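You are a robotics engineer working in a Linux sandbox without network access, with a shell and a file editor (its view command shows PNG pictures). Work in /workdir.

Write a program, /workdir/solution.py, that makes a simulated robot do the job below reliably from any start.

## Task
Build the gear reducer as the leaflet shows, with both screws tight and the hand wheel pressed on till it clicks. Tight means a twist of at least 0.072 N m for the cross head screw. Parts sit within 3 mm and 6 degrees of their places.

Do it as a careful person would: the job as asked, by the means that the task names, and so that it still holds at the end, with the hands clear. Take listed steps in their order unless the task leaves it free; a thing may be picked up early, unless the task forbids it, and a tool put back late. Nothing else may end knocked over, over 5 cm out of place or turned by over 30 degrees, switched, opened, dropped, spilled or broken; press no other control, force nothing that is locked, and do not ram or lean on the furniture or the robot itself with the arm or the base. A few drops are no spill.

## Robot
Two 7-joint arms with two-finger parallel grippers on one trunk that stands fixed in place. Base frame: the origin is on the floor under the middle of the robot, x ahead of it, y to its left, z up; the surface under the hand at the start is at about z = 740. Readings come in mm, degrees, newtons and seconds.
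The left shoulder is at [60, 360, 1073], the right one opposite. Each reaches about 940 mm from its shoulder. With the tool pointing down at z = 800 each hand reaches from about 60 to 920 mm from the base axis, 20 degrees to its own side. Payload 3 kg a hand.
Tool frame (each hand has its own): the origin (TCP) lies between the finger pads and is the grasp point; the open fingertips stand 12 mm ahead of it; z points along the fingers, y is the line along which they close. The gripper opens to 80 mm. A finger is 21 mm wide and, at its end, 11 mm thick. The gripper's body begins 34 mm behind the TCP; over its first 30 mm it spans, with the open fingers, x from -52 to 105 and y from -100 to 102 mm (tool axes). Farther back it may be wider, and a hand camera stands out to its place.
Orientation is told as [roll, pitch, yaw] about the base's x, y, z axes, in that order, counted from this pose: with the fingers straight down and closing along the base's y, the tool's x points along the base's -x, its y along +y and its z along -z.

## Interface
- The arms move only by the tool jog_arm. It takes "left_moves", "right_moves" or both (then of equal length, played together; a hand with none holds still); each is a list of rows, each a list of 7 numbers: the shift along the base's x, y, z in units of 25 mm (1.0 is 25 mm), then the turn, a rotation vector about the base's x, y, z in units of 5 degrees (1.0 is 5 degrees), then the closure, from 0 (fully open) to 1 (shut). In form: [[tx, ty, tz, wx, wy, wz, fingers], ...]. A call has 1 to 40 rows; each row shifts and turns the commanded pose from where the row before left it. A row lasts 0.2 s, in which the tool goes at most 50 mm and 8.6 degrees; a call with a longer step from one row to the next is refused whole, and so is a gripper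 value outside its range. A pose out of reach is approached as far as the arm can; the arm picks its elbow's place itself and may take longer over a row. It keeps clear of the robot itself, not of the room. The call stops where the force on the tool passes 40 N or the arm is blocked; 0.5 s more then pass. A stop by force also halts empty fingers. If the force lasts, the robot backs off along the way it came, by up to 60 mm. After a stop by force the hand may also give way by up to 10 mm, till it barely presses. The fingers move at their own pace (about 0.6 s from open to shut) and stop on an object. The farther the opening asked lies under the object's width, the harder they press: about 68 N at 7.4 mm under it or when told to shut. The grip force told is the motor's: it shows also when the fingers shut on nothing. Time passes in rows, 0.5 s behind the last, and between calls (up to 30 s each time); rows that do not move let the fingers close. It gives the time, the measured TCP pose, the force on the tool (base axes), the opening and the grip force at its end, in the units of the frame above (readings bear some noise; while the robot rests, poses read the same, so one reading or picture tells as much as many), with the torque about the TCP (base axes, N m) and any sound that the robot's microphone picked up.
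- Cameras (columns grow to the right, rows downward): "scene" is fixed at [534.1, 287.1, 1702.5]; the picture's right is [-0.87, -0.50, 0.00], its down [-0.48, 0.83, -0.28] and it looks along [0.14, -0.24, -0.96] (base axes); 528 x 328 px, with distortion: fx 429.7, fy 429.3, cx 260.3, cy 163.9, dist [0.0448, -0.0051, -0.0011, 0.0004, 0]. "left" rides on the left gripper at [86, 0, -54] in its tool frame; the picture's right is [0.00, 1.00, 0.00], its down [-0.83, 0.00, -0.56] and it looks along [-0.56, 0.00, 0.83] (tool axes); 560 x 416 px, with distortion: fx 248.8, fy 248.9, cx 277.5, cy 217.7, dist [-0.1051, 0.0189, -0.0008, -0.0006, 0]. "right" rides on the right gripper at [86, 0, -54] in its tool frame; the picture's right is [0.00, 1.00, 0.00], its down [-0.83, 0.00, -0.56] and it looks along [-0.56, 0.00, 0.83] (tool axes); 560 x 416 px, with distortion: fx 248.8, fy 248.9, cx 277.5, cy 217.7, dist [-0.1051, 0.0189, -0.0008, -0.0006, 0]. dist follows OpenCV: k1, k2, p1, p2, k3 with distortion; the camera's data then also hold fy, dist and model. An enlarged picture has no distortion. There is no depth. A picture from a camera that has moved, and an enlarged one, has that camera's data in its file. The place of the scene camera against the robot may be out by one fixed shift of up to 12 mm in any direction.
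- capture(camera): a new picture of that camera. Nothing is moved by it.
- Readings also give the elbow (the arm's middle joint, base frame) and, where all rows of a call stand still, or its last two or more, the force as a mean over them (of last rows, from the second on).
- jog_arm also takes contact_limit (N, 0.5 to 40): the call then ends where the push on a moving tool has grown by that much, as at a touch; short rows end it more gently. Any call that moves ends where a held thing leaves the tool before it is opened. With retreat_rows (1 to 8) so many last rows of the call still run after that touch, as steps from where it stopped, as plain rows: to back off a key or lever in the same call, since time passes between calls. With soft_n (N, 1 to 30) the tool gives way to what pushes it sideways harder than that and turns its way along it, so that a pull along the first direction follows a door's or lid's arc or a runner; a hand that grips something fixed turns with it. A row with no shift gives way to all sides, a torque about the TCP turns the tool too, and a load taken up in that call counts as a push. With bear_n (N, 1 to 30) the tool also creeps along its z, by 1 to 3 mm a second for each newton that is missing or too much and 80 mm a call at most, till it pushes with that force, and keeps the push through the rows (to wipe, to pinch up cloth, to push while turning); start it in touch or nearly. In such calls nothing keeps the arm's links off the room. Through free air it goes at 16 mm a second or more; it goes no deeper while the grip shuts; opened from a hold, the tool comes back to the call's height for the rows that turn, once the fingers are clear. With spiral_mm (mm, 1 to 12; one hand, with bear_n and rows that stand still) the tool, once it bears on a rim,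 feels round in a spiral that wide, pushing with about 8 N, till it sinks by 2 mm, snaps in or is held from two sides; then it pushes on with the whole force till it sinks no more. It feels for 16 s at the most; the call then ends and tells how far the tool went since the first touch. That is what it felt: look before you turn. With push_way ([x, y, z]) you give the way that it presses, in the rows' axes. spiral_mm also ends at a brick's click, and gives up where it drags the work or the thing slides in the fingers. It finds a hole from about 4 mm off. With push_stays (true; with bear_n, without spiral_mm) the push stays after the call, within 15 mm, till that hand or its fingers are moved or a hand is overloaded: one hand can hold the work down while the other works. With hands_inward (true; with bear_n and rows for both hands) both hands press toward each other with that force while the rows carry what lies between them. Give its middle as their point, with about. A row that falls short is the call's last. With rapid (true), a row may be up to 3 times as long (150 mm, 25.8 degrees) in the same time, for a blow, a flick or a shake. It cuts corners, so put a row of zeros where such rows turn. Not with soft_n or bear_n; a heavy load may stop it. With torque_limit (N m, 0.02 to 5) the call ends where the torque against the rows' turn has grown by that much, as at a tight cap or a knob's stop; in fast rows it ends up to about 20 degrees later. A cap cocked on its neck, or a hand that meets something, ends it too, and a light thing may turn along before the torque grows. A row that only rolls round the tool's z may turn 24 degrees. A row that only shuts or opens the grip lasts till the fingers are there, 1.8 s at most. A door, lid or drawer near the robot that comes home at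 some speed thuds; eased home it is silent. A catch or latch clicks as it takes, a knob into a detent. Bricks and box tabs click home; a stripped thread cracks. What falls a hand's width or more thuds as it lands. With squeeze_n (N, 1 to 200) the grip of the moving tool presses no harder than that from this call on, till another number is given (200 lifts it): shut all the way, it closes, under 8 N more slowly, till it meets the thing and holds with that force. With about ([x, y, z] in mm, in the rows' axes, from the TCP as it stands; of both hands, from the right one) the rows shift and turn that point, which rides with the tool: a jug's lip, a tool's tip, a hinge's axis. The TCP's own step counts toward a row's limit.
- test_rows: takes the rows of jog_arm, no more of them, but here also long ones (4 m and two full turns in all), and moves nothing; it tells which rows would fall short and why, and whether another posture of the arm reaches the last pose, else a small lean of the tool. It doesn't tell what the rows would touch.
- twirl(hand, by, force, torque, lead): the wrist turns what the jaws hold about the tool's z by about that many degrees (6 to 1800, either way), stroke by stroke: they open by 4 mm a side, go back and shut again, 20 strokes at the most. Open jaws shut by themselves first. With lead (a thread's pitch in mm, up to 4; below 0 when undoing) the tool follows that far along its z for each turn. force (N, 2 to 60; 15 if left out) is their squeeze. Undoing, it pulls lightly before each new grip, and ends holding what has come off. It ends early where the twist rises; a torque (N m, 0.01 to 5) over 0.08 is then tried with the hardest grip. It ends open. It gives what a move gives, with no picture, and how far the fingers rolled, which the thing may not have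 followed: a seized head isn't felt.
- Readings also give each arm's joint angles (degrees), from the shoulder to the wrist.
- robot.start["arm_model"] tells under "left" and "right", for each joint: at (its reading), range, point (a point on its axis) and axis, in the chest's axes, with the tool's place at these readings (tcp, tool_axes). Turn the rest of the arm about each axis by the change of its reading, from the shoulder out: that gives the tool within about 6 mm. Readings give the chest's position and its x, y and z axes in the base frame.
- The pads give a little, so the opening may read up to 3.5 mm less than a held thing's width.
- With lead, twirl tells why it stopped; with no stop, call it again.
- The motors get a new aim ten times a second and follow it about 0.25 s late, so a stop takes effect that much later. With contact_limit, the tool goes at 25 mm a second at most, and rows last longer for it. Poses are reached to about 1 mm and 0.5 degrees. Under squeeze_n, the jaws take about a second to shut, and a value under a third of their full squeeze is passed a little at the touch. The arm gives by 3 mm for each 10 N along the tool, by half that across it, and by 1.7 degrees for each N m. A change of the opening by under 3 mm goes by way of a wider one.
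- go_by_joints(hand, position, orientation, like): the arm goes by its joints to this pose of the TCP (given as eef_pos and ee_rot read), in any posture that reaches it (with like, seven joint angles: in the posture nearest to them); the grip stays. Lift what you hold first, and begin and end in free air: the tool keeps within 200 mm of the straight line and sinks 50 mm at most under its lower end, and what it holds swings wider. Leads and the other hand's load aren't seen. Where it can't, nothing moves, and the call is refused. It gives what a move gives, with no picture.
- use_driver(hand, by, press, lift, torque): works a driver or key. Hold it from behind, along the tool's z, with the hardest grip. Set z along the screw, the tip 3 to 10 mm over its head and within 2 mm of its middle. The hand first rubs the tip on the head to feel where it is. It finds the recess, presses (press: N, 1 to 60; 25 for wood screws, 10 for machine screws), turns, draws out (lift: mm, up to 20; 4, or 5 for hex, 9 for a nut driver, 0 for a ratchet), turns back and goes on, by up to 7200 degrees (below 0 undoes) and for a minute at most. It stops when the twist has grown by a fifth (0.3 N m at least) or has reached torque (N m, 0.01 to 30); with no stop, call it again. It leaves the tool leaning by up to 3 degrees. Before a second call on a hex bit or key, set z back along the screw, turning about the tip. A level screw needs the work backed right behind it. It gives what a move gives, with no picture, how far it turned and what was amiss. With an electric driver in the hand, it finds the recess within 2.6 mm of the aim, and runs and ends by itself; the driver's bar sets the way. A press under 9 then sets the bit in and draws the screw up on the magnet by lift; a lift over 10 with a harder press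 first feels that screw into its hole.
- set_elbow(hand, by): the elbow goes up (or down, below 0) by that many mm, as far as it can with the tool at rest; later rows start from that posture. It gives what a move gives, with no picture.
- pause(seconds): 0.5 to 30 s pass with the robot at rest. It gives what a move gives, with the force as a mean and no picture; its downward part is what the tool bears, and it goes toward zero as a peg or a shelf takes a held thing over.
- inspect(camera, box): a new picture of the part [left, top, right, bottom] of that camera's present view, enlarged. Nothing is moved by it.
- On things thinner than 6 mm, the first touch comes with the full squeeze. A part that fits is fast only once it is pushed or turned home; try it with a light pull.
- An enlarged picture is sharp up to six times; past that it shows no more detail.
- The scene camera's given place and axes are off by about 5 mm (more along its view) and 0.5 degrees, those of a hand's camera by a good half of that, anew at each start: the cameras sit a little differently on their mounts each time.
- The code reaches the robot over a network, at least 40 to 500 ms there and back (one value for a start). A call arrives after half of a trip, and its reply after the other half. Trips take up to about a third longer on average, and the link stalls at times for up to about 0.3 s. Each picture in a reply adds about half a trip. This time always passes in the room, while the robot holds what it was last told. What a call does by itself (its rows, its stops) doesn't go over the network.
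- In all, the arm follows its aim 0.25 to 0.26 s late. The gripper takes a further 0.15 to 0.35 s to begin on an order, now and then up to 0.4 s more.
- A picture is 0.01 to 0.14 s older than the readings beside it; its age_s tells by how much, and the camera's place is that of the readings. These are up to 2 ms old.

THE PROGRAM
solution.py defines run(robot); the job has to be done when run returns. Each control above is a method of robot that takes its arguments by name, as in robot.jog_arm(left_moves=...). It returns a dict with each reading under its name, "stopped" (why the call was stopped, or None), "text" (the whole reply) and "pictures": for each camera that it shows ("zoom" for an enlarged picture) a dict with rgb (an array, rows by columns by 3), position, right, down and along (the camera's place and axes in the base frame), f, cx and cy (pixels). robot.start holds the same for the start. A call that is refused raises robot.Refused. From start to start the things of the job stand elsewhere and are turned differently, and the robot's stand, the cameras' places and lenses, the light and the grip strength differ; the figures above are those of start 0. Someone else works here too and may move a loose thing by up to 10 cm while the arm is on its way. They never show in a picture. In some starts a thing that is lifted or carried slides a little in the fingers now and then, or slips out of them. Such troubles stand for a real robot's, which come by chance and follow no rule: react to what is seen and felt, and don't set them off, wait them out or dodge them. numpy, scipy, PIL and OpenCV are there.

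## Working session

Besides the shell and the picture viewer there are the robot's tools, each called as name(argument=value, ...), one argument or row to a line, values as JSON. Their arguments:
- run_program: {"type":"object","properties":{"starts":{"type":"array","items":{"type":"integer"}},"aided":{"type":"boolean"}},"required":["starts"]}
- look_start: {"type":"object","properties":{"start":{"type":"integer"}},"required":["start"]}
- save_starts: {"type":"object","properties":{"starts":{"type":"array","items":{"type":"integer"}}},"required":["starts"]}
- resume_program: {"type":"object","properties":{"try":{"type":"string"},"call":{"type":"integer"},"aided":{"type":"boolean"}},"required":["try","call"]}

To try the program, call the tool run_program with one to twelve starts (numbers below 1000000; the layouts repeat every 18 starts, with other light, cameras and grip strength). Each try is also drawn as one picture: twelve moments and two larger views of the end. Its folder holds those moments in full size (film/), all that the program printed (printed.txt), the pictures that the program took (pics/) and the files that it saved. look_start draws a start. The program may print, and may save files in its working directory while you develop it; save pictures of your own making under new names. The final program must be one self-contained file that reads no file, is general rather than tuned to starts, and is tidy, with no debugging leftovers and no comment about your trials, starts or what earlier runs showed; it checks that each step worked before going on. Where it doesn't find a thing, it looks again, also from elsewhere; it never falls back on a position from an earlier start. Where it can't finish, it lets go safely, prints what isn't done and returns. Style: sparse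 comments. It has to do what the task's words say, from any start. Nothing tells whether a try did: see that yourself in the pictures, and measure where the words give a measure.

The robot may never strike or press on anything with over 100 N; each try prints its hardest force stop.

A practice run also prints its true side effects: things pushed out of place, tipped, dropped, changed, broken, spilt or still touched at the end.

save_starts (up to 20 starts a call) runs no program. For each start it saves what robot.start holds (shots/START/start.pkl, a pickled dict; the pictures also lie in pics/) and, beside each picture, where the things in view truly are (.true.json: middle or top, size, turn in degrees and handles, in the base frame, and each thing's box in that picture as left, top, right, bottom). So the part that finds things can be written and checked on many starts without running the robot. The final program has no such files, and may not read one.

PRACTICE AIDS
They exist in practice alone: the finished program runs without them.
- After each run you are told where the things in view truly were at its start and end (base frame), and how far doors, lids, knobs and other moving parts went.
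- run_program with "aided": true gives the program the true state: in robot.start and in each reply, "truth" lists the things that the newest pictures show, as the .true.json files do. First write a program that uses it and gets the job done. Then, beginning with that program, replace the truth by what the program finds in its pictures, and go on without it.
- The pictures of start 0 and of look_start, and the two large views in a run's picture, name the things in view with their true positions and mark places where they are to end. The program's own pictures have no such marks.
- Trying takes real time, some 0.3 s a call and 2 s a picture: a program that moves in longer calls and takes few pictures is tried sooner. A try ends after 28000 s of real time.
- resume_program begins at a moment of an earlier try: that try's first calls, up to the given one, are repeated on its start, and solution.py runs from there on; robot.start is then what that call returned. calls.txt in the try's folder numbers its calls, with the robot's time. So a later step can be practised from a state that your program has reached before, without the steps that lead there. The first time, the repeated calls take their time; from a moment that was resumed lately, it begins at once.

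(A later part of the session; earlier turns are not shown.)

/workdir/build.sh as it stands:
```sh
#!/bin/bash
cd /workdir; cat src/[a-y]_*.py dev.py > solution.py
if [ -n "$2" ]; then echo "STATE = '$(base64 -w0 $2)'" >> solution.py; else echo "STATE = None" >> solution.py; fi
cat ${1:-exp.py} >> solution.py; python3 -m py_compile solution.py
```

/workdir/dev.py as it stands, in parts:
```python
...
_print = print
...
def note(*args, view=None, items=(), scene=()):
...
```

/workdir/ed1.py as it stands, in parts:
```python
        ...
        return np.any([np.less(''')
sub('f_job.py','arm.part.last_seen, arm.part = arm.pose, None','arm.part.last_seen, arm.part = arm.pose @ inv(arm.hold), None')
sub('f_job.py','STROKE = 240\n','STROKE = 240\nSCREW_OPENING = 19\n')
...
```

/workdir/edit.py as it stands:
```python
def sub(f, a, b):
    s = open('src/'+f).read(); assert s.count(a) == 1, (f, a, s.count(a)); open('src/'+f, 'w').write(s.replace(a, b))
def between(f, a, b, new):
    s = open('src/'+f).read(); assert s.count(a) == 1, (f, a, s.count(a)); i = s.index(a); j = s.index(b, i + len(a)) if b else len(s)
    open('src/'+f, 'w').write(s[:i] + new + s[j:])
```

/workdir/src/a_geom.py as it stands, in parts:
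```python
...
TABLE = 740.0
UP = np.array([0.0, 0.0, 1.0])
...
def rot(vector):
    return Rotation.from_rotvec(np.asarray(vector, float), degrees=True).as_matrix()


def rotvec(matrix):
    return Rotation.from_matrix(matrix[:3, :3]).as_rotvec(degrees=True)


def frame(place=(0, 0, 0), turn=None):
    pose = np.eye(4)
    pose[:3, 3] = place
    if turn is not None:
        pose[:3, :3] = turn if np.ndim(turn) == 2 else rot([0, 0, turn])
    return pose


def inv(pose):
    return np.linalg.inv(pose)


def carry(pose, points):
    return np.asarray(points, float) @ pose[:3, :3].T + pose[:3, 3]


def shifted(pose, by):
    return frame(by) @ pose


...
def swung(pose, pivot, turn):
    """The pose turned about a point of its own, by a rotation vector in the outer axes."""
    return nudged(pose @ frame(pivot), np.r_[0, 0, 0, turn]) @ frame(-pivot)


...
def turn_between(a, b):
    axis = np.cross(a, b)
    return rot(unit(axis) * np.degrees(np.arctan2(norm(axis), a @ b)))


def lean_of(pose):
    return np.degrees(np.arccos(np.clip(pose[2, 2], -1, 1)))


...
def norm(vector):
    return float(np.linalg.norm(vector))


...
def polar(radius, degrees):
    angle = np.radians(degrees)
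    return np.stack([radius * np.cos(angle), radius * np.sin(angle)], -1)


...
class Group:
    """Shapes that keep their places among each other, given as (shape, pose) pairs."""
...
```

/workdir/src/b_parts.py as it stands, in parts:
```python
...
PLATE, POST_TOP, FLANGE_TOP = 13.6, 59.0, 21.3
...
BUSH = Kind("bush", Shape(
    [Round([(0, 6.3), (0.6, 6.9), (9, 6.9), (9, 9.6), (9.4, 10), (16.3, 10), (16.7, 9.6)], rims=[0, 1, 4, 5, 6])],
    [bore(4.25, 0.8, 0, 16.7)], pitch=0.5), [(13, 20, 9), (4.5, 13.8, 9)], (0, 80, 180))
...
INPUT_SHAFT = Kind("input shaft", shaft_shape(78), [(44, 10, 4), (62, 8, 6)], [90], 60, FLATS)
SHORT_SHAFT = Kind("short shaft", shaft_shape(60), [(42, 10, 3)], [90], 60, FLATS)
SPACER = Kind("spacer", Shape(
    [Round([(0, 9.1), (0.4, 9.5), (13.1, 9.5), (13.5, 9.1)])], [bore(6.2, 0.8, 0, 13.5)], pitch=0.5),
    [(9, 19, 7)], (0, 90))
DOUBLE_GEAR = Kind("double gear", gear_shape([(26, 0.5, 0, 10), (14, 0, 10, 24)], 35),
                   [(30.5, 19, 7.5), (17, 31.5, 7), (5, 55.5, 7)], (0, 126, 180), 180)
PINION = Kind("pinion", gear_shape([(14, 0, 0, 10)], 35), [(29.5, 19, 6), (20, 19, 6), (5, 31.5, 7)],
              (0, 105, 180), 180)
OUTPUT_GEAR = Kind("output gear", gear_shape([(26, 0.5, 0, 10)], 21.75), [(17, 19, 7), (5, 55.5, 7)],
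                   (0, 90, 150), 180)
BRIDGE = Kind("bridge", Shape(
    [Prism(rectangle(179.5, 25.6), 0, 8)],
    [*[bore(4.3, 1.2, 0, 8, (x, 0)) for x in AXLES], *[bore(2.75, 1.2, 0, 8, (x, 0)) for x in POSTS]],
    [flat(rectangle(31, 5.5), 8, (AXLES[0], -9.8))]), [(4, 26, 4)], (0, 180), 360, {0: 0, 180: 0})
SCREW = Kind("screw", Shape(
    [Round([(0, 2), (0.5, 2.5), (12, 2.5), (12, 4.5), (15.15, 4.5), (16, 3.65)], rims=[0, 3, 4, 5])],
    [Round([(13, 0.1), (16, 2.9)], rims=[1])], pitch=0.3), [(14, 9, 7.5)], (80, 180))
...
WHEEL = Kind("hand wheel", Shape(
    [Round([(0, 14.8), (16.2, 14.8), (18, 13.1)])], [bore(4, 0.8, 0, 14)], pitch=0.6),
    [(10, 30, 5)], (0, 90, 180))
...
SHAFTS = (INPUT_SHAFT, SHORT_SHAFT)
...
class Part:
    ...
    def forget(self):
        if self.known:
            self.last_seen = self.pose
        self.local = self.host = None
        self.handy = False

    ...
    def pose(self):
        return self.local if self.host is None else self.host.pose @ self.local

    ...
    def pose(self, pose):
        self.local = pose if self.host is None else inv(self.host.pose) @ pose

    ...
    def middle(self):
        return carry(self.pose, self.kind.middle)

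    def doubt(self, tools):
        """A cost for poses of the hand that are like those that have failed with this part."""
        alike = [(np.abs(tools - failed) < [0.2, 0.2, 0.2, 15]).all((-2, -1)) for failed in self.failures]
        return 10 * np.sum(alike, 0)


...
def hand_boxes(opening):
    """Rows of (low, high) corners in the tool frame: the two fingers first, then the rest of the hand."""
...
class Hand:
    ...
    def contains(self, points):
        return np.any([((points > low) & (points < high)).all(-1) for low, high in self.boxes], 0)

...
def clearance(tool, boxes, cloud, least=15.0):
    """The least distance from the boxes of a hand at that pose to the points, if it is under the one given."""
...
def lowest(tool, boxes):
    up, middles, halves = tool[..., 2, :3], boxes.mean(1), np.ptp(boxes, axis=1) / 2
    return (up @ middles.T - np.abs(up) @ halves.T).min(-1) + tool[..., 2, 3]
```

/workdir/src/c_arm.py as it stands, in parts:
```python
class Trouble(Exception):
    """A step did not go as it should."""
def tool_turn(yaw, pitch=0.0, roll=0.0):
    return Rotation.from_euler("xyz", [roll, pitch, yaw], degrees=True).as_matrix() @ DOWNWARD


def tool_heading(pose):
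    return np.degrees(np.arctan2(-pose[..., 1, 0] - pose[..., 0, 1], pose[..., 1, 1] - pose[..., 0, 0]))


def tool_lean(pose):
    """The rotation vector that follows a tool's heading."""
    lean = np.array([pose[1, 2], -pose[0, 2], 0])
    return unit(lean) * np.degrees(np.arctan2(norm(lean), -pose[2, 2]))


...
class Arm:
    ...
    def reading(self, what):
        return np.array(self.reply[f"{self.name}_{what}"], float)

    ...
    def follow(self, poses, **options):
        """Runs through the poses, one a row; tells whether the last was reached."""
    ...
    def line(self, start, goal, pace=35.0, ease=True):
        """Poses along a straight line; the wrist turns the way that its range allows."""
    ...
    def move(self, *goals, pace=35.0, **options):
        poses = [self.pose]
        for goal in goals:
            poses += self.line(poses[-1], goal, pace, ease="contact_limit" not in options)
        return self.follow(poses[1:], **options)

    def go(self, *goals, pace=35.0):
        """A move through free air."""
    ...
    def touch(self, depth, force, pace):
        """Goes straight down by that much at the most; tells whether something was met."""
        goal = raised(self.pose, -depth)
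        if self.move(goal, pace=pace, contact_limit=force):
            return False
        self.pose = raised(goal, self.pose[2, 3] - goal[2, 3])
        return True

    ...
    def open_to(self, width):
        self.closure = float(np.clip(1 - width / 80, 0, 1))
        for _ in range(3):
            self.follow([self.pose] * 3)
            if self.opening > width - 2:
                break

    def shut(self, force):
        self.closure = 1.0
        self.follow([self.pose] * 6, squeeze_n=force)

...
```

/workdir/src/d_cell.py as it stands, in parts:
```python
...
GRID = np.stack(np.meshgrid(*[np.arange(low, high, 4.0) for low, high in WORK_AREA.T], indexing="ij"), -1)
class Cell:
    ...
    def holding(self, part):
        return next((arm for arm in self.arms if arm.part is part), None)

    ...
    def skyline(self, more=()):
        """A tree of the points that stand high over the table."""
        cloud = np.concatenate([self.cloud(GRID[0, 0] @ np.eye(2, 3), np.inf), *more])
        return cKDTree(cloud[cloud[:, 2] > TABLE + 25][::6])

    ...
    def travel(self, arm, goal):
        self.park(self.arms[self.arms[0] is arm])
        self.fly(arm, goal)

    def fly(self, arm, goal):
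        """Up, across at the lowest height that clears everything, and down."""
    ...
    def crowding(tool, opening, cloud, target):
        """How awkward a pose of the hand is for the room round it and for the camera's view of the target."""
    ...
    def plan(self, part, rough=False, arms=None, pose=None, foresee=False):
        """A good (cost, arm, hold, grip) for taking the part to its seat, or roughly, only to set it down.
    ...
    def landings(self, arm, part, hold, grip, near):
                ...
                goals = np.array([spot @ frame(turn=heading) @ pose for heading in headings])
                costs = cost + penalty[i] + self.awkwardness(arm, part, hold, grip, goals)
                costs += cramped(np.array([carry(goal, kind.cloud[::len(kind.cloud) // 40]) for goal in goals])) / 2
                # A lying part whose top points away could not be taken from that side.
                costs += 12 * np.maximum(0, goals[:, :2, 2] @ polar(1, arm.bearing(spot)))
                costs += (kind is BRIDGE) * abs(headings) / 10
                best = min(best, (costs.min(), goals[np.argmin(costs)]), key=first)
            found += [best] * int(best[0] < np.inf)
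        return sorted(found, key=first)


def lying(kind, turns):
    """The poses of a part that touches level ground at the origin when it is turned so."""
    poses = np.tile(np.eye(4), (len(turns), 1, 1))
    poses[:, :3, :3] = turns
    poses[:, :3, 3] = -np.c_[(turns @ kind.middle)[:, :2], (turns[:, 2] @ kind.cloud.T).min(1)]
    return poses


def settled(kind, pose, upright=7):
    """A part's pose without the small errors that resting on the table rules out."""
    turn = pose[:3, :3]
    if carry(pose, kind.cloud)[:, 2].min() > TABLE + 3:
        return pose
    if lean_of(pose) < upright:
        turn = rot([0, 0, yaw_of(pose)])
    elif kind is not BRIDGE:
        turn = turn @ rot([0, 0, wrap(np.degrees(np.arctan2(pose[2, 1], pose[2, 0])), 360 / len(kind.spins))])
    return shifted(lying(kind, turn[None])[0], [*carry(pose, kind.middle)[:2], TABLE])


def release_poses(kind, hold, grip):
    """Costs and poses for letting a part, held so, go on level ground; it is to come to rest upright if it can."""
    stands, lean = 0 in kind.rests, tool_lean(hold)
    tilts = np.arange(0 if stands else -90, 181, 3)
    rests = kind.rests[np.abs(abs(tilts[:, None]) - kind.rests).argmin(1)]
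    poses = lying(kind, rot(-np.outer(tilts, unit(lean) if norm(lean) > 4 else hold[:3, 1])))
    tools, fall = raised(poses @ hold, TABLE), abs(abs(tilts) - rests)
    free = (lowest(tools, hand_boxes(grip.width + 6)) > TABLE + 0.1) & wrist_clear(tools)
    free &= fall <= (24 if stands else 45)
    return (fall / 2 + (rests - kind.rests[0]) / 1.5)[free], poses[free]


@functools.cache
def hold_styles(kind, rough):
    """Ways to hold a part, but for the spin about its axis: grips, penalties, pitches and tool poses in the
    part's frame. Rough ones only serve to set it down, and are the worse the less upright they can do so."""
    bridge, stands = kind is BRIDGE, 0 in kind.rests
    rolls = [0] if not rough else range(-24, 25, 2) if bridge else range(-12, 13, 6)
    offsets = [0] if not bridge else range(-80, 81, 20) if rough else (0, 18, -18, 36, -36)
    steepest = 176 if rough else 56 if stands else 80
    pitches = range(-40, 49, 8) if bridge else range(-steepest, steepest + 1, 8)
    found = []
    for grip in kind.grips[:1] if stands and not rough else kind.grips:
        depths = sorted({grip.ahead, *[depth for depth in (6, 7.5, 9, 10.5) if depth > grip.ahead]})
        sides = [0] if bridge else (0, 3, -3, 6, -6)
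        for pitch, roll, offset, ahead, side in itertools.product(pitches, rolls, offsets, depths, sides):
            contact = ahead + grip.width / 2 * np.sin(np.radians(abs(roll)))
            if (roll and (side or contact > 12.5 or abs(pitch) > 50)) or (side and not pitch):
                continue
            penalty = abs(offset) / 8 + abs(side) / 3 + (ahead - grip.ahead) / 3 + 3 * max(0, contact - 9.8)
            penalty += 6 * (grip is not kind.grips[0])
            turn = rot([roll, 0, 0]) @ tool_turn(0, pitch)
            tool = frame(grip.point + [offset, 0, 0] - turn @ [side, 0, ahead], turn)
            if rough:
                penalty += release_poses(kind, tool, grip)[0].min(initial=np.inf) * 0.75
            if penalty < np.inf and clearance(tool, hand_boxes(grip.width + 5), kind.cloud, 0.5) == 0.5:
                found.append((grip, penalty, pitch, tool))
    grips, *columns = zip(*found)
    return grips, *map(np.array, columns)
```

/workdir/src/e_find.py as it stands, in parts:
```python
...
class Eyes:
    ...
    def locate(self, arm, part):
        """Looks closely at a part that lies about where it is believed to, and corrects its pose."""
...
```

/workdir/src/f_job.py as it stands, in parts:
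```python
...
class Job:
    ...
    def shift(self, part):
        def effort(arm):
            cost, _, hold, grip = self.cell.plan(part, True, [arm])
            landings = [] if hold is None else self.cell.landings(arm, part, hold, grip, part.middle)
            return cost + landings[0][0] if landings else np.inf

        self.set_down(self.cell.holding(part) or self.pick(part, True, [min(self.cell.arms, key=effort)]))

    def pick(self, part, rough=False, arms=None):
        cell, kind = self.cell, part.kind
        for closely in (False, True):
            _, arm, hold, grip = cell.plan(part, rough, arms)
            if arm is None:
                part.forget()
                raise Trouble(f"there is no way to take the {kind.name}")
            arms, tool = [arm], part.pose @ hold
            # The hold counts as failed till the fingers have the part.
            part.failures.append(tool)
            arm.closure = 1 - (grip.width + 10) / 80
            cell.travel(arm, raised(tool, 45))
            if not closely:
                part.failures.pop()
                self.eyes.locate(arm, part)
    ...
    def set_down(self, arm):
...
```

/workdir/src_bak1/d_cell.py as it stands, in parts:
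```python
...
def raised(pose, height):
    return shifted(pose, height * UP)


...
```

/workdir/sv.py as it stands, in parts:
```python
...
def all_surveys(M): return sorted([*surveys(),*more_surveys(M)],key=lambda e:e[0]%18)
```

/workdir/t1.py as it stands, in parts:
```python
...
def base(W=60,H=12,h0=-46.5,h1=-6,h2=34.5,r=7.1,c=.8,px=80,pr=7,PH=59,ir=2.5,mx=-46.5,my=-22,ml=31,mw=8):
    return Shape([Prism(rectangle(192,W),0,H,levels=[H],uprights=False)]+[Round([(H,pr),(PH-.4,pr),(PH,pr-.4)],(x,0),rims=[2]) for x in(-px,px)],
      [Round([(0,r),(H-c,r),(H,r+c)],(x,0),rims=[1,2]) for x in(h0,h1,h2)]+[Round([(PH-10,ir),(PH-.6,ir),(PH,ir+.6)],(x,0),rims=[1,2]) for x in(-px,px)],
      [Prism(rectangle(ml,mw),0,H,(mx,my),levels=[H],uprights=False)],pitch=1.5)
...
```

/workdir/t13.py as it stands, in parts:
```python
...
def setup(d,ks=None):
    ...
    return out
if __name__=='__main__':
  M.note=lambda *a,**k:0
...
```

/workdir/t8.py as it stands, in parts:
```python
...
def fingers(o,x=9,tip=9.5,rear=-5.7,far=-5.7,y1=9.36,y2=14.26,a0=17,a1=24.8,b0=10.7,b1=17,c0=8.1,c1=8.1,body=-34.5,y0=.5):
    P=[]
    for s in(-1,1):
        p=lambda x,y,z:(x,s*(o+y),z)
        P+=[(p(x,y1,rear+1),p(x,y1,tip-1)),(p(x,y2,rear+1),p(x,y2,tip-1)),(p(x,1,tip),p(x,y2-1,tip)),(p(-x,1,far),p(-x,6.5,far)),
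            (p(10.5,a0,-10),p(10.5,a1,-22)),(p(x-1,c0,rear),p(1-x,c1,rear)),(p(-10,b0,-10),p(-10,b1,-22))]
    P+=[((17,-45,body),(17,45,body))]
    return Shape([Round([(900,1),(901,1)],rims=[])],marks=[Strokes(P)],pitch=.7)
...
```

View /workdir/pics/a.png

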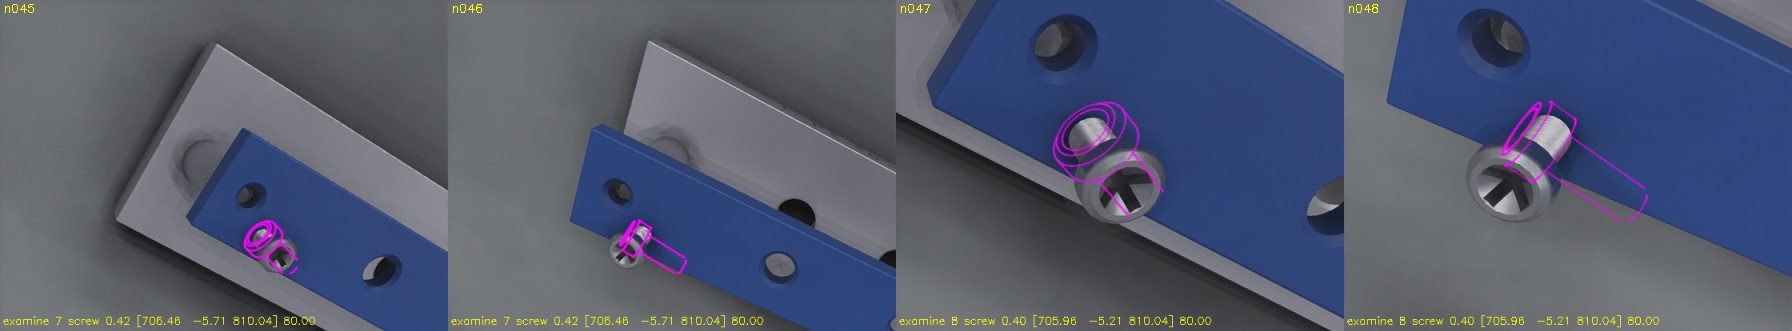

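```bash
cd /workdir && export OMP_NUM_THREADS=1 && cat > ed2.py <<'E'
from edit import *
sub('d_cell.py','''        return sorted(found, key=first)


def lying(''','''        return sorted(found, key=first)

    def touches(self, part):
        """Some (cost, arm, pose, opening) for pinching a part anyhow, or for bearing on its top with shut fingers."""
        own, cloud, tall = carry(part.pose, part.kind.cloud), self.cloud(part.middle, 200, [part]), self.skyline()
        floor, top = own[:, 2].min(), own[:, 2].max()
        crest, found = own[own[:, 2] > top - 1.5].mean(0), []
        for heading, pitch, pinch, aside in itertools.product(range(0, 360, 15), range(-42, 43, 14), (1, 0), (0, 1, -1)):
            turn = tool_turn(heading, pitch)
            span = (own - part.middle) @ turn[:, 1]
            if pinch:
                opening, level = round(np.ptp(span) + 10), max(floor + 1.6, part.middle[2] - 8)
                spot = part.middle + turn @ [4 * aside, (span.min() + span.max()) / 2, 0]
            else:
                opening, level = 0, top
                spot = crest + aside * part.kind.size / 4 * part.pose[:3, 0 if part.kind is BRIDGE else 2]
            if opening > 76 or (pinch and part.kind in (BRIDGE, *SHAFTS)):
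                continue
            tool = frame(spot - turn @ [np.clip(-turn[2, 0] * (14 if pinch else 99), -9, 9), 0, 12], turn)
            tool = raised(tool, level - lowest(tool, hand_boxes(opening)[:6]))
            strain, arm = min(((arm.strain(tool, tall), arm) for arm in self.arms), key=first)
            if strain < np.inf and (not pinch or clearance(tool, hand_boxes(opening), own, 1) == 1):
                cost = strain + abs(pitch) / 7 + 3 * abs(aside) + 15 * (not pinch) + part.doubt(tool)
                found.append((cost + self.crowding(tool, opening, cloud, spot), arm, tool, opening))
        return sorted((touch for touch in found if touch[0] < np.inf), key=first)

    def way_out(self, part):
        """For a part that no hold fits: one of the touches, and a level shift that leads to where a hold does."""
        own, cloud, tall = carry(part.pose, part.kind.cloud), self.cloud(part.middle, 330, [part]), self.skyline()
        floor, own = own[:, 2].min(), own[::len(own) // 80, :2]
        things = cKDTree(np.r_[cloud[:, :2], GRID[self.floor_plan <= 0]])
        walls = cKDTree(cloud[cloud[:, 2] > floor + 2, :2])
        shifts = np.array([[*polar(length, way), 0] for length in (40, 70, 100, 130) for way in range(0, 360, 15)])
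        ends, shares = part.middle + shifts, np.linspace(0, 1, 12)
        room = things.query(own + shifts[:, None, :2])[0]
        costs = (np.maximum(0, 25 - room).mean(1) + np.maximum(0, 130 - tall.query(ends + 40 * UP)[0]) / 8
                 + np.abs(ends[:, 0] - 680) / 20 + np.linalg.norm(shifts, axis=1) / 30)
        touches, found = self.touches(part)[:40], []
        for shift in (shifts[i] for i in np.argsort(costs) if room[i].min() > 3 and ends[i, 0] > 575):
            rubs = (walls.query(own + shares[:, None, None] * shift[:2])[0] < 2).sum(1)
            for cost, arm, tool, opening in touches:
                end = shifted(tool, shift + (TABLE - floor) * UP)
                path = [end] if opening else [shifted(tool, share * shift) for share in shares]
                if ((opening or rubs.max() <= rubs[0] + 1) and arm.strain(end, tall) < np.inf
                        and all(clearance(pose, hand_boxes(opening), cloud, 1.5) == 1.5 for pose in path)):
                    ahead = self.plan(part, True, pose=shifted(part.pose, end[:3, 3] - tool[:3, 3]))[0]
                    found.append((cost + min(ahead, 150) + len(found), arm, tool, opening, end[:3, 3] - tool[:3, 3]))
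                    break
            if len(found) == 8:
                break
        if not found:
            part.forget()
            raise Trouble(f"there is no way to take the {part.kind.name}")
        return min(found, key=first)[1:]


def lying(''')
sub('d_cell.py','''    if carry(pose, kind.cloud)[:, 2].min() > TABLE + 3:
        return pose
''','''    if carry(pose, kind.cloud)[:, 2].min() > TABLE + 3:
        return swung(pose, kind.middle, rotvec(turn_between(pose[:3, 2], UP))) if lean_of(pose) < 1.5 else pose
''')
sub('d_cell.py','range(-40, 49, 8) if bridge','range(-44, 49, 4 if rough else 8) if bridge')
sub('d_cell.py','range(-44, 49, 4 if rough else 8) if bridge','range(-40, 49, 4 if rough else 8) if bridge')
between('f_job.py','''        self.set_down(self.cell.holding(part) or self.pick''','''    def pick(''','''        if self.cell.holding(part):
            return self.set_down(self.cell.holding(part))
        cost, arm = min(((effort(arm), arm) for arm in self.cell.arms), key=first)
        if cost < np.inf:
            return self.set_down(self.pick(part, True, [arm]))
        self.draw_out(part)

    def draw_out(self, part):
        """Gets a part that no hold fits out of its corner."""
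        arm, tool, opening, shift = self.cell.way_out(part)
        note("draw out", part.kind.name, arm.name, tool[:3, 3], tool_heading(tool), tool_lean(tool), opening, shift)
        hold = inv(part.pose) @ tool
        part.failures.append(tool)
        arm.closure = 1 - opening / 80
        self.cell.travel(arm, raised(tool, 45))
        before = part.middle
        self.eyes.locate(arm, part)
        tool = shifted(tool, (part.middle - before) * [1, 1, 0])
        arm.go(raised(tool, 12), pace=15)
        part.pose = shifted(part.pose, shift)
        part.forget()
        try:
            if arm.touch(12 if opening else 18, 3, 3) and arm.pose[2, 3] > tool[2, 3] + 4:
                raise Trouble(f"the hand met something on its way to the {part.kind.name}")
            if opening:
                arm.shut(20)
                self.cell.fly(arm, shifted(tool, shift + 6 * UP))
                arm.touch(9, 3, 3)
                arm.open_to(opening)
            else:
                arm.follow(arm.line(arm.pose, shifted(arm.pose, shift * [1, 1, 0]), 4), bear_n=3, push_way=[0, 0, -1])
            note("drawn", arm.pose[:3, 3], arm.opening, arm.reading("force"))
        finally:
            arm.move(raised(arm.pose, 6), raised(arm.pose, 40), pace=15)

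''')
sub('f_job.py','''        hold = inv(part.pose) @ tool
''','')
sub('f_job.py','''            if arm is None:
                part.forget()
                raise Trouble(f"there is no way to take the {kind.name}")''','''            if arm is None:
                raise Trouble(f"no hold fits the {kind.name} as it lies")''')
E
python3 ed2.py && ./build.sh exp0.py && cat > t48.py <<'E'
from t13 import *
M.note=lambda *a,**k:0
D={s%18:d for s,d in all_surveys(M)}
def stage(lay,kind,nth=0):
    job=setup(D[lay]); c=job.cell; part=[p for p in c.kit if p.kind is kind][nth]
    for p in c.kit[:c.kit.index(part)]: p.host,p.local=c.base,p.seat.local
    c.floor_plan[:]=np.where(c.floor_plan==0,1,c.floor_plan); part.host=None
    return job,c,part
def put(c,part,x,y,way,tilt,z=0):
    part.local=c.base.pose@shifted(lying(part.kind,(rot([0,0,way])@rot([0,tilt,0]))[None])[0],[x,y,z])
def attempt(job,c,part,label):
    t0=time.time(); cost=c.plan(part,True)[0]
    if cost<np.inf: return 'grip'
    try: arm,tool,opening,shift=c.way_out(part)
    except Trouble: M._print('   STUCK',label); return 'stuck'
    ahead=c.plan(part,True,pose=shifted(part.pose,shift))[0]
    M._print('  ',label,arm.name,'lean',round(norm(tool_lean(tool))),'open',opening,shift.round(),f'ahead {ahead:.0f} {time.time()-t0:.0f}s',flush=True)
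    return 'pinch' if opening else 'drag'
import collections
if __name__=='__main__':
  rng=np.random.default_rng(int(sys.argv[1])); res=collections.defaultdict(collections.Counter)
  for n in range(int(sys.argv[2])):
    kind=[BRIDGE,SCREW,BUSH,SHORT_SHAFT,SPACER,WHEEL,PINION,OUTPUT_GEAR,DOUBLE_GEAR,SCREW,INPUT_SHAFT][n%11]; lay=int(rng.integers(18))
    try: job,c,part=stage(lay,kind,-1)
    except Exception as e: continue
    if not c.base.known or not c.holder.known: continue
    others=Group([(p.kind.shape,p.pose) for p in c.parts if p.known and p is not part])
    for _ in range(300):
        tilt=rng.choice(kind.rests) if kind is not BRIDGE else 0; x,y=rng.uniform(-110,110),rng.uniform(-75,75)
        on=abs(x)<90 and abs(y)<24
        put(c,part,x,y,rng.uniform(0,360) if kind is not BRIDGE else rng.normal(0,6),tilt,PLATE*on)
        if not others.contains(carry(part.pose,kind.cloud)+0.3*UP).any() and part.middle[0]>570: break
    else: continue
    res[kind.name][attempt(job,c,part,f'{lay} {kind.name} ({x:.0f},{y:.0f}) t{tilt}')]+=1
  for k,v in res.items(): M._print(k,dict(v))
E
(timeout 550 python3 t48.py 1 66 > o1.txt 2>&1 &) ; timeout 550 python3 t48.py 2 66 > o2.txt 2>&1; sleep 15; cat o1.txt o2.txt
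```

```text
   8 bridge (-3,72) t0 left lean 0 open 0 [26. 97.  0.] ahead 7 47s
Traceback (most recent call last):
  File "/workdir/t48.py", line 34, in <module>
    res[kind.name][attempt(job,c,part,f'{lay} {kind.name} ({x:.0f},{y:.0f}) t{tilt}')]+=1
                   ~~~~~~~^^^^^^^^^^^^^^^^^^^^^^^^^^^^^^^^^^^^^^^^^^^^^^^^^^^^^^^^^^^
  File "/workdir/t48.py", line 14, in attempt
    try: arm,tool,opening,shift=c.way_out(part)
                                ~~~~~~~~~^^^^^^
  File "/workdir/solution.py", line 1138, in way_out
    floor, own = own[:, 2].min(), own[::len(own) // 80, :2]
                                  ~~~^^^^^^^^^^^^^^^^^^^^^^
ValueError: slice step cannot be zero
   15 bridge (14,-52) t0 right lean 28 open 0 [  0. 130.   0.] ahead 11 45s
Traceback (most recent call last):
  File "/workdir/t48.py", line 34, in <module>
    res[kind.name][attempt(job,c,part,f'{lay} {kind.name} ({x:.0f},{y:.0f}) t{tilt}')]+=1
                   ~~~~~~~^^^^^^^^^^^^^^^^^^^^^^^^^^^^^^^^^^^^^^^^^^^^^^^^^^^^^^^^^^^
  File "/workdir/t48.py", line 14, in attempt
    try: arm,tool,opening,shift=c.way_out(part)
                                ~~~~~~~~~^^^^^^
  File "/workdir/solution.py", line 1138, in way_out
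    floor, own = own[:, 2].min(), own[::len(own) // 80, :2]
                                  ~~~^^^^^^^^^^^^^^^^^^^^^^
ValueError: slice step cannot be zero
```

```bash
cd /workdir && wc -l src/*.py && cat build.sh && cat src/d_cell.py
```

```text
   457 src/a_geom.py
   243 src/b_parts.py
   203 src/c_arm.py
   320 src/d_cell.py
   467 src/e_find.py
   380 src/f_job.py
  2070 total
#!/bin/bash
cd /workdir; cat src/[a-y]_*.py dev.py > solution.py
if [ -n "$2" ]; then echo "STATE = '$(base64 -w0 $2)'" >> solution.py; else echo "STATE = None" >> solution.py; fi
cat ${1:-exp.py} >> solution.py; python3 -m py_compile solution.py


# ---------------------------------------------------------------- the work place

WORK_AREA = np.array([[540.0, -564.0], [1100.0, 660.0]])
GRID = np.stack(np.meshgrid(*[np.arange(low, high, 4.0) for low, high in WORK_AREA.T], indexing="ij"), -1)


class Cell:
    """What is known of the table, and how the hands get about on it."""

    def __init__(self, robot):
        self.arms = [Arm(robot, "left"), Arm(robot, "right")]
        self.base, self.holder = Part(BASE), Part(HOLDER)
        bushes = [Part(BUSH, seat=Seat(x, PLATE - 9, 9)) for x in AXLES]
        shafts = [Part(kind, frame([slot, 0, 4]), self.holder, Seat(x, FLANGE_TOP - 12, 12))
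                  for kind, slot, x in zip((INPUT_SHAFT, SHORT_SHAFT, SHORT_SHAFT), HOLDER_SLOTS, AXLES)]
        keyed = range(0, 360, 60)
        double = Part(DOUBLE_GEAR, seat=Seat(AXLES[1], FLANGE_TOP, 48, keyed, shafts[1]))
        spacer = Part(SPACER, seat=Seat(AXLES[2], FLANGE_TOP, 48, drop=3))
        pinion = Part(PINION, seat=Seat(AXLES[0], FLANGE_TOP, 66, keyed, shafts[0], (double, (26, 0.5), (14, 0))))
        output = Part(OUTPUT_GEAR, seat=Seat(AXLES[2], FLANGE_TOP + SPACER.height, 35, keyed, shafts[2],
                                             (double, (14, 0), (26, 0.5))))
        bridge = Part(BRIDGE, seat=Seat(0, POST_TOP, 29, [0]))
        screws = [Part(SCREW, frame([slot, 0, 9]), self.holder, Seat(x, POST_TOP - 1, 9, drop=1.5))
                  for slot, x in zip(HOLDER_SLOTS[3:], POSTS)]
        wheel = Part(WHEEL, seat=Seat(AXLES[0], FLANGE_TOP + 52, 14))
        self.kit = [*bushes, *shafts, spacer, double, pinion, output, bridge, *screws, wheel]
        self.parts = [self.base, self.holder, *sorted(self.kit, key=lambda part: -part.kind.size)]
        self.floor_plan = np.zeros(GRID.shape[:2], int)
        self.clutter = np.zeros((0, 3))

    def every(self, kind):
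        return [part for part in self.parts if part.kind is kind]

    def holding(self, part):
        return next((arm for arm in self.arms if arm.part is part), None)

    def handier(self, point):
        """The arm that reaches the point with ease; if both do, the one that is at work."""
        pose = frame(point, DOWNWARD)
        return max(self.arms, key=lambda arm: min(arm.spare_reach(pose), 60) + arm.pose[0, 3] / 100)

    def group(self, host, without=()):
        """The part with all that rides on it, as one shape."""
        riders = [(part.kind.shape, part.local) for part in self.parts if part.host is host and part not in without]
        return Group([(host.kind.shape, np.eye(4)), *riders]) if riders else host.kind.shape

    def others(self, point, radius, without=()):
        return [part for part in self.parts if part.known and part not in without
                and norm((part.middle - point)[:2]) < radius + part.kind.size / 2]

    def cloud(self, point, radius, without=()):
        clouds = [carry(part.pose, part.kind.cloud) for part in self.others(point, radius, without)]
        cloud = np.concatenate([self.clutter, *clouds])
        return cloud[np.hypot(*(cloud - point)[:, :2].T) < radius]

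    def skyline(self, more=()):
        """A tree of the points that stand high over the table."""
        cloud = np.concatenate([self.cloud(GRID[0, 0] @ np.eye(2, 3), np.inf), *more])
        return cKDTree(cloud[cloud[:, 2] > TABLE + 25][::6])

    def scene(self, arm, point, without=()):
        """What may hide things near the point from that hand's camera."""
        near = [(part.kind.shape, part.pose) for part in self.others(point, 60, without)]
        held = [(arm.part.kind.shape, arm.pose @ inv(arm.hold))] if arm.loaded else []
        return [(Hand(arm.opening), arm.pose), *held, *near]

    def park(self, arm):
        goal = frame([430, 450 * arm.side, 960], tool_turn(0))
        if norm(difference(goal, arm.pose)[:3]) > 20:
            self.fly(arm, goal)

    def travel(self, arm, goal):
        self.park(self.arms[self.arms[0] is arm])
        self.fly(arm, goal)

    def fly(self, arm, goal):
        """Up, across at the lowest height that clears everything, and down."""
        boxes = hand_boxes(max(arm.opening, 80 * (1 - arm.closure)))
        if arm.loaded:
            load = carry(inv(arm.hold), arm.part.kind.cloud)
            boxes = np.concatenate([boxes, [[load.min(0), load.max(0)]]])
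        start = arm.pose
        way = difference(goal, start)
        cloud = self.cloud(start[:3, 3] + way[:3] / 2, norm(way[:2]) / 2 + 170)
        floor = TABLE + (42 if norm(way[:2]) > 25 or norm(way[3:]) > 20 else 0)
        best = (-np.inf, [])
        for height in min(start[2, 3], goal[2, 3]) + np.arange(0, 170, 10):
            ends = [raised(pose, max(0, height - pose[2, 3])) for pose in (start, goal)]
            path = [ends[0], *arm.line(*ends, pace=12, ease=False)]
            room = min(min(clearance(pose, boxes, cloud), lowest(pose, boxes) - floor + 12) for pose in path)
            if room > best[0] + 1:
                best = (room, ends)
            if room > 12:
                break
        if best[0] < 1:
            raise Trouble(f"there is no free way for the {arm.name} hand")
        stops = [start, *best[1], goal]
        arm.go(*[b for a, b in zip(stops, stops[1:]) if norm(difference(a, b)) > 0.01])

    @staticmethod
    def crowding(tool, opening, cloud, target):
        """How awkward a pose of the hand is for the room round it and for the camera's view of the target."""
        boxes = hand_boxes(opening)
        floor = lowest(tool, boxes)
        cloud = cloud[cloud[:, 2] > floor - 0.8]
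        gap = clearance(tool, boxes, cloud) if floor > TABLE else 0
        if gap < 1.5 or any(clearance(raised(tool, lift), boxes, cloud, 1.5) < 1.5 for lift in (12, 28)):
            return np.inf
        way = carry(tool, MOUNT[:3, 3]) + 20 * UP - target
        along = (cloud - target) @ way / norm(way)
        aside = np.square(cloud[along > 14] - target).sum(1) - along[along > 14] ** 2
        return 20 / gap + (15 - np.sqrt(np.abs(aside).min(initial=225))) / 4

    def plan(self, part, rough=False, arms=None, pose=None, foresee=False):
        """A good (cost, arm, hold, grip) for taking the part to its seat, or roughly, only to set it down.
        With foresee, the gear train is counted as if it stood already."""
        kind, arms, pose = part.kind, arms or self.arms, part.pose if pose is None else pose
        seat = raised(self.base.pose @ part.seat.local, part.seat.drop)
        train = [carry(self.base.pose @ other.seat.local, other.kind.cloud) for other in self.kit[:self.kit.index(part)]]
        here = np.concatenate([self.cloud(carry(pose, kind.middle), 200, [part]), *train * foresee])
        there = self.cloud(seat[:3, 3], 200, [part])
        grips, penalties, pitches, styles = hold_styles(kind, rough)
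        spins, misfits = map(np.array, zip(*kind.spins.items()))
        tools = pose @ np.array([frame(turn=spin) for spin in spins])[:, None] @ styles
        leans = np.abs(np.degrees(np.arcsin(np.clip(tools[..., 2, :2], -1, 1))))
        costs = penalties + misfits[:, None] + part.doubt(tools) + leans[..., 1] / 2 + leans[..., 1] ** 2 / 40
        costs += np.maximum(leans[..., 0], abs(pitches) * (not rough)) / 3
        costs[lowest(tools, hand_boxes(20)) < TABLE + 0.1] = np.inf
        tall = self.skyline(train * foresee)
        costs = np.array([costs + arm.strain(tools, tall) + abs(arm.twist(tools) - arm.twist(arm.pose)) / 200
                          for arm in arms])

        @functools.cache
        def crowding_there(style, spin):
            goal = seat @ frame(turn=spin) @ styles[style]
            return self.crowding(goal, grips[style].width + 6, there, carry(seat, kind.middle)) + part.doubt(goal)

        @functools.cache
        def arrivals(arm, style, spins):
            goals = seat @ np.array([frame(turn=spin) for spin in spins]) @ styles[style]
            ends = [strain + (strain < np.inf and crowding_there(style, spin))
                    for strain, spin in zip(arm.strain(goals, tall), spins)]
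            return np.array(ends), arm.twist(goals)

        best = (np.inf, None, None, None)
        for number, turn, style in zip(*np.unravel_index(np.argsort(costs, axis=None), costs.shape)):
            cost, arm, spin, tool = costs[number, turn, style], arms[number], spins[turn], tools[turn, style]
            if cost + 2.6 >= 0.8 * best[0]:
                break
            if rough:
                cost += 1.3
            else:
                ends, twists = arrivals(arm, style, tuple(sorted((spin + turn) % 360 for turn in part.seat.turns)))
                cost += (ends + abs(twists - arm.twist(tool)) / 200).min()
            if cost + 1.3 < best[0]:
                cost += self.crowding(tool, grips[style].width + 10, here, carry(pose, grips[style].point))
                if cost < best[0]:
                    best = (cost, arm, frame(turn=spin) @ styles[style], grips[style])
        return best

    def awkwardness(self, arm, part, hold, grip, goals):
        """What it costs the hand to bring the part, held so, to each of these poses."""
        cloud, tools = self.cloud(goals[0][:3, 3], 200, [part]), np.array(goals) @ hold
        costs = arm.strain(tools, self.skyline()) + part.doubt(tools)
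        costs += abs(arm.twist(tools) - arm.twist(arm.pose)) / 200
        for i in np.flatnonzero(costs < np.inf):
            costs[i] += self.crowding(tools[i], grip.width + 6, cloud, carry(goals[i], part.kind.middle))
        return costs

    def landings(self, arm, part, hold, grip, near):
        """Some (cost, pose) for the part, held so, on free places of the table and as upright as can be."""
        kind, yaw = part.kind, yaw_of(self.base.pose)
        things = cKDTree(np.r_[self.cloud(near, 2000, [part])[:, :2], GRID[self.floor_plan <= 0]])
        base = cKDTree(carry(self.base.pose, BASE.cloud)[:, :2])

        def cramped(points):
            room = things.query(points[..., :2])[0].min(-1)
            spare = np.minimum(room, base.query(points[..., :2])[0].min(-1) - 50)
            return np.where(room > 8, np.maximum(0, 70 - spare) ** 2 / 150, np.inf)

        points = GRID[::5, ::5].reshape(-1, 2)
        penalty = (cramped(points[:, None] + polar(np.linspace(-1, 1, 7) * kind.radius, yaw))
                   + np.abs(points[:, 0] - 660) / 14 + np.linalg.norm(points - near[:2], axis=1) / 80
                   + np.maximum(0, np.linalg.norm(points - arm.shoulder[:2], axis=1) - 720) / 5)
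        spots = []
        for i in np.argsort(penalty)[:400]:
            if len(spots) < 10 and all(norm(points[i] - points[other]) > 50 for other in spots):
                spots.append(i)
        headings = np.arange(-45, 46, 15) if kind is BRIDGE else np.arange(0, 360, 15)
        releases, found = sorted(zip(*release_poses(kind, hold, grip)), key=first)[:12], []
        for i in spots:
            spot, best = frame([*points[i], TABLE], yaw), (np.inf, None)
            for cost, pose in releases:
                if cost + penalty[i] + 2 >= best[0]:
                    break
                goals = np.array([spot @ frame(turn=heading) @ pose for heading in headings])
                costs = cost + penalty[i] + self.awkwardness(arm, part, hold, grip, goals)
                costs += cramped(np.array([carry(goal, kind.cloud[::len(kind.cloud) // 40]) for goal in goals])) / 2
                # A lying part whose top points away could not be taken from that side.
                costs += 12 * np.maximum(0, goals[:, :2, 2] @ polar(1, arm.bearing(spot)))
                costs += (kind is BRIDGE) * abs(headings) / 10
                best = min(best, (costs.min(), goals[np.argmin(costs)]), key=first)
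            found += [best] * int(best[0] < np.inf)
        return sorted(found, key=first)

    def touches(self, part):
        """Some (cost, arm, pose, opening) for pinching a part anyhow, or for bearing on its top with shut fingers."""
        own, cloud, tall = carry(part.pose, part.kind.cloud), self.cloud(part.middle, 200, [part]), self.skyline()
        floor, top = own[:, 2].min(), own[:, 2].max()
        crest, found = own[own[:, 2] > top - 1.5].mean(0), []
        for heading, pitch, pinch, aside in itertools.product(range(0, 360, 15), range(-42, 43, 14), (1, 0), (0, 1, -1)):
            turn = tool_turn(heading, pitch)
            span = (own - part.middle) @ turn[:, 1]
            if pinch:
                opening, level = round(np.ptp(span) + 10), max(floor + 1.6, part.middle[2] - 8)
                spot = part.middle + turn @ [4 * aside, (span.min() + span.max()) / 2, 0]
            else:
                opening, level = 0, top
                spot = crest + aside * part.kind.size / 4 * part.pose[:3, 0 if part.kind is BRIDGE else 2]
            if opening > 76 or (pinch and part.kind in (BRIDGE, *SHAFTS)):
                continue
            tool = frame(spot - turn @ [np.clip(-turn[2, 0] * (14 if pinch else 99), -9, 9), 0, 12], turn)
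            tool = raised(tool, level - lowest(tool, hand_boxes(opening)[:6]))
            strain, arm = min(((arm.strain(tool, tall), arm) for arm in self.arms), key=first)
            if strain < np.inf and (not pinch or clearance(tool, hand_boxes(opening), own, 1) == 1):
                cost = strain + abs(pitch) / 7 + 3 * abs(aside) + 15 * (not pinch) + part.doubt(tool)
                found.append((cost + self.crowding(tool, opening, cloud, spot), arm, tool, opening))
        return sorted((touch for touch in found if touch[0] < np.inf), key=first)

    def way_out(self, part):
        """For a part that no hold fits: one of the touches, and a level shift that leads to where a hold does."""
        own, cloud, tall = carry(part.pose, part.kind.cloud), self.cloud(part.middle, 330, [part]), self.skyline()
        floor, own = own[:, 2].min(), own[::len(own) // 80, :2]
        things = cKDTree(np.r_[cloud[:, :2], GRID[self.floor_plan <= 0]])
        walls = cKDTree(cloud[cloud[:, 2] > floor + 2, :2])
        shifts = np.array([[*polar(length, way), 0] for length in (40, 70, 100, 130) for way in range(0, 360, 15)])
        ends, shares = part.middle + shifts, np.linspace(0, 1, 12)
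        room = things.query(own + shifts[:, None, :2])[0]
        costs = (np.maximum(0, 25 - room).mean(1) + np.maximum(0, 130 - tall.query(ends + 40 * UP)[0]) / 8
                 + np.abs(ends[:, 0] - 680) / 20 + np.linalg.norm(shifts, axis=1) / 30)
        touches, found = self.touches(part)[:40], []
        for shift in (shifts[i] for i in np.argsort(costs) if room[i].min() > 3 and ends[i, 0] > 575):
            rubs = (walls.query(own + shares[:, None, None] * shift[:2])[0] < 2).sum(1)
            for cost, arm, tool, opening in touches:
                end = shifted(tool, shift + (TABLE - floor) * UP)
                path = [end] if opening else [shifted(tool, share * shift) for share in shares]
                if ((opening or rubs.max() <= rubs[0] + 1) and arm.strain(end, tall) < np.inf
                        and all(clearance(pose, hand_boxes(opening), cloud, 1.5) == 1.5 for pose in path)):
                    ahead = self.plan(part, True, pose=shifted(part.pose, end[:3, 3] - tool[:3, 3]))[0]
                    found.append((cost + min(ahead, 150) + len(found), arm, tool, opening, end[:3, 3] - tool[:3, 3]))
                    break
            if len(found) == 8:
                break
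        if not found:
            part.forget()
            raise Trouble(f"there is no way to take the {part.kind.name}")
        return min(found, key=first)[1:]


def lying(kind, turns):
    """The poses of a part that touches level ground at the origin when it is turned so."""
    poses = np.tile(np.eye(4), (len(turns), 1, 1))
    poses[:, :3, :3] = turns
    poses[:, :3, 3] = -np.c_[(turns @ kind.middle)[:, :2], (turns[:, 2] @ kind.cloud.T).min(1)]
    return poses


def settled(kind, pose, upright=7):
    """A part's pose without the small errors that resting on the table rules out."""
    turn = pose[:3, :3]
    if carry(pose, kind.cloud)[:, 2].min() > TABLE + 3:
        return swung(pose, kind.middle, rotvec(turn_between(pose[:3, 2], UP))) if lean_of(pose) < 1.5 else pose
    if lean_of(pose) < upright:
        turn = rot([0, 0, yaw_of(pose)])
    elif kind is not BRIDGE:
        turn = turn @ rot([0, 0, wrap(np.degrees(np.arctan2(pose[2, 1], pose[2, 0])), 360 / len(kind.spins))])
    return shifted(lying(kind, turn[None])[0], [*carry(pose, kind.middle)[:2], TABLE])


def release_poses(kind, hold, grip):
    """Costs and poses for letting a part, held so, go on level ground; it is to come to rest upright if it can."""
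    stands, lean = 0 in kind.rests, tool_lean(hold)
    tilts = np.arange(0 if stands else -90, 181, 3)
    rests = kind.rests[np.abs(abs(tilts[:, None]) - kind.rests).argmin(1)]
    poses = lying(kind, rot(-np.outer(tilts, unit(lean) if norm(lean) > 4 else hold[:3, 1])))
    tools, fall = raised(poses @ hold, TABLE), abs(abs(tilts) - rests)
    free = (lowest(tools, hand_boxes(grip.width + 6)) > TABLE + 0.1) & wrist_clear(tools)
    free &= fall <= (24 if stands else 45)
    return (fall / 2 + (rests - kind.rests[0]) / 1.5)[free], poses[free]


@functools.cache
def hold_styles(kind, rough):
    """Ways to hold a part, but for the spin about its axis: grips, penalties, pitches and tool poses in the
    part's frame. Rough ones only serve to set it down, and are the worse the less upright they can do so."""
    bridge, stands = kind is BRIDGE, 0 in kind.rests
    rolls = [0] if not rough else range(-24, 25, 2) if bridge else range(-12, 13, 6)
    offsets = [0] if not bridge else range(-80, 81, 20) if rough else (0, 18, -18, 36, -36)
    steepest = 176 if rough else 56 if stands else 80
    pitches = range(-40, 49, 4 if rough else 8) if bridge else range(-steepest, steepest + 1, 8)
    found = []
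    for grip in kind.grips[:1] if stands and not rough else kind.grips:
        depths = sorted({grip.ahead, *[depth for depth in (6, 7.5, 9, 10.5) if depth > grip.ahead]})
        sides = [0] if bridge else (0, 3, -3, 6, -6)
        for pitch, roll, offset, ahead, side in itertools.product(pitches, rolls, offsets, depths, sides):
            contact = ahead + grip.width / 2 * np.sin(np.radians(abs(roll)))
            if (roll and (side or contact > 12.5 or abs(pitch) > 50)) or (side and not pitch):
                continue
            penalty = abs(offset) / 8 + abs(side) / 3 + (ahead - grip.ahead) / 3 + 3 * max(0, contact - 9.8)
            penalty += 6 * (grip is not kind.grips[0])
            turn = rot([roll, 0, 0]) @ tool_turn(0, pitch)
            tool = frame(grip.point + [offset, 0, 0] - turn @ [side, 0, ahead], turn)
            if rough:
                penalty += release_poses(kind, tool, grip)[0].min(initial=np.inf) * 0.75
            if penalty < np.inf and clearance(tool, hand_boxes(grip.width + 5), kind.cloud, 0.5) == 0.5:
                found.append((grip, penalty, pitch, tool))
    grips, *columns = zip(*found)
    return grips, *map(np.array, columns)
```

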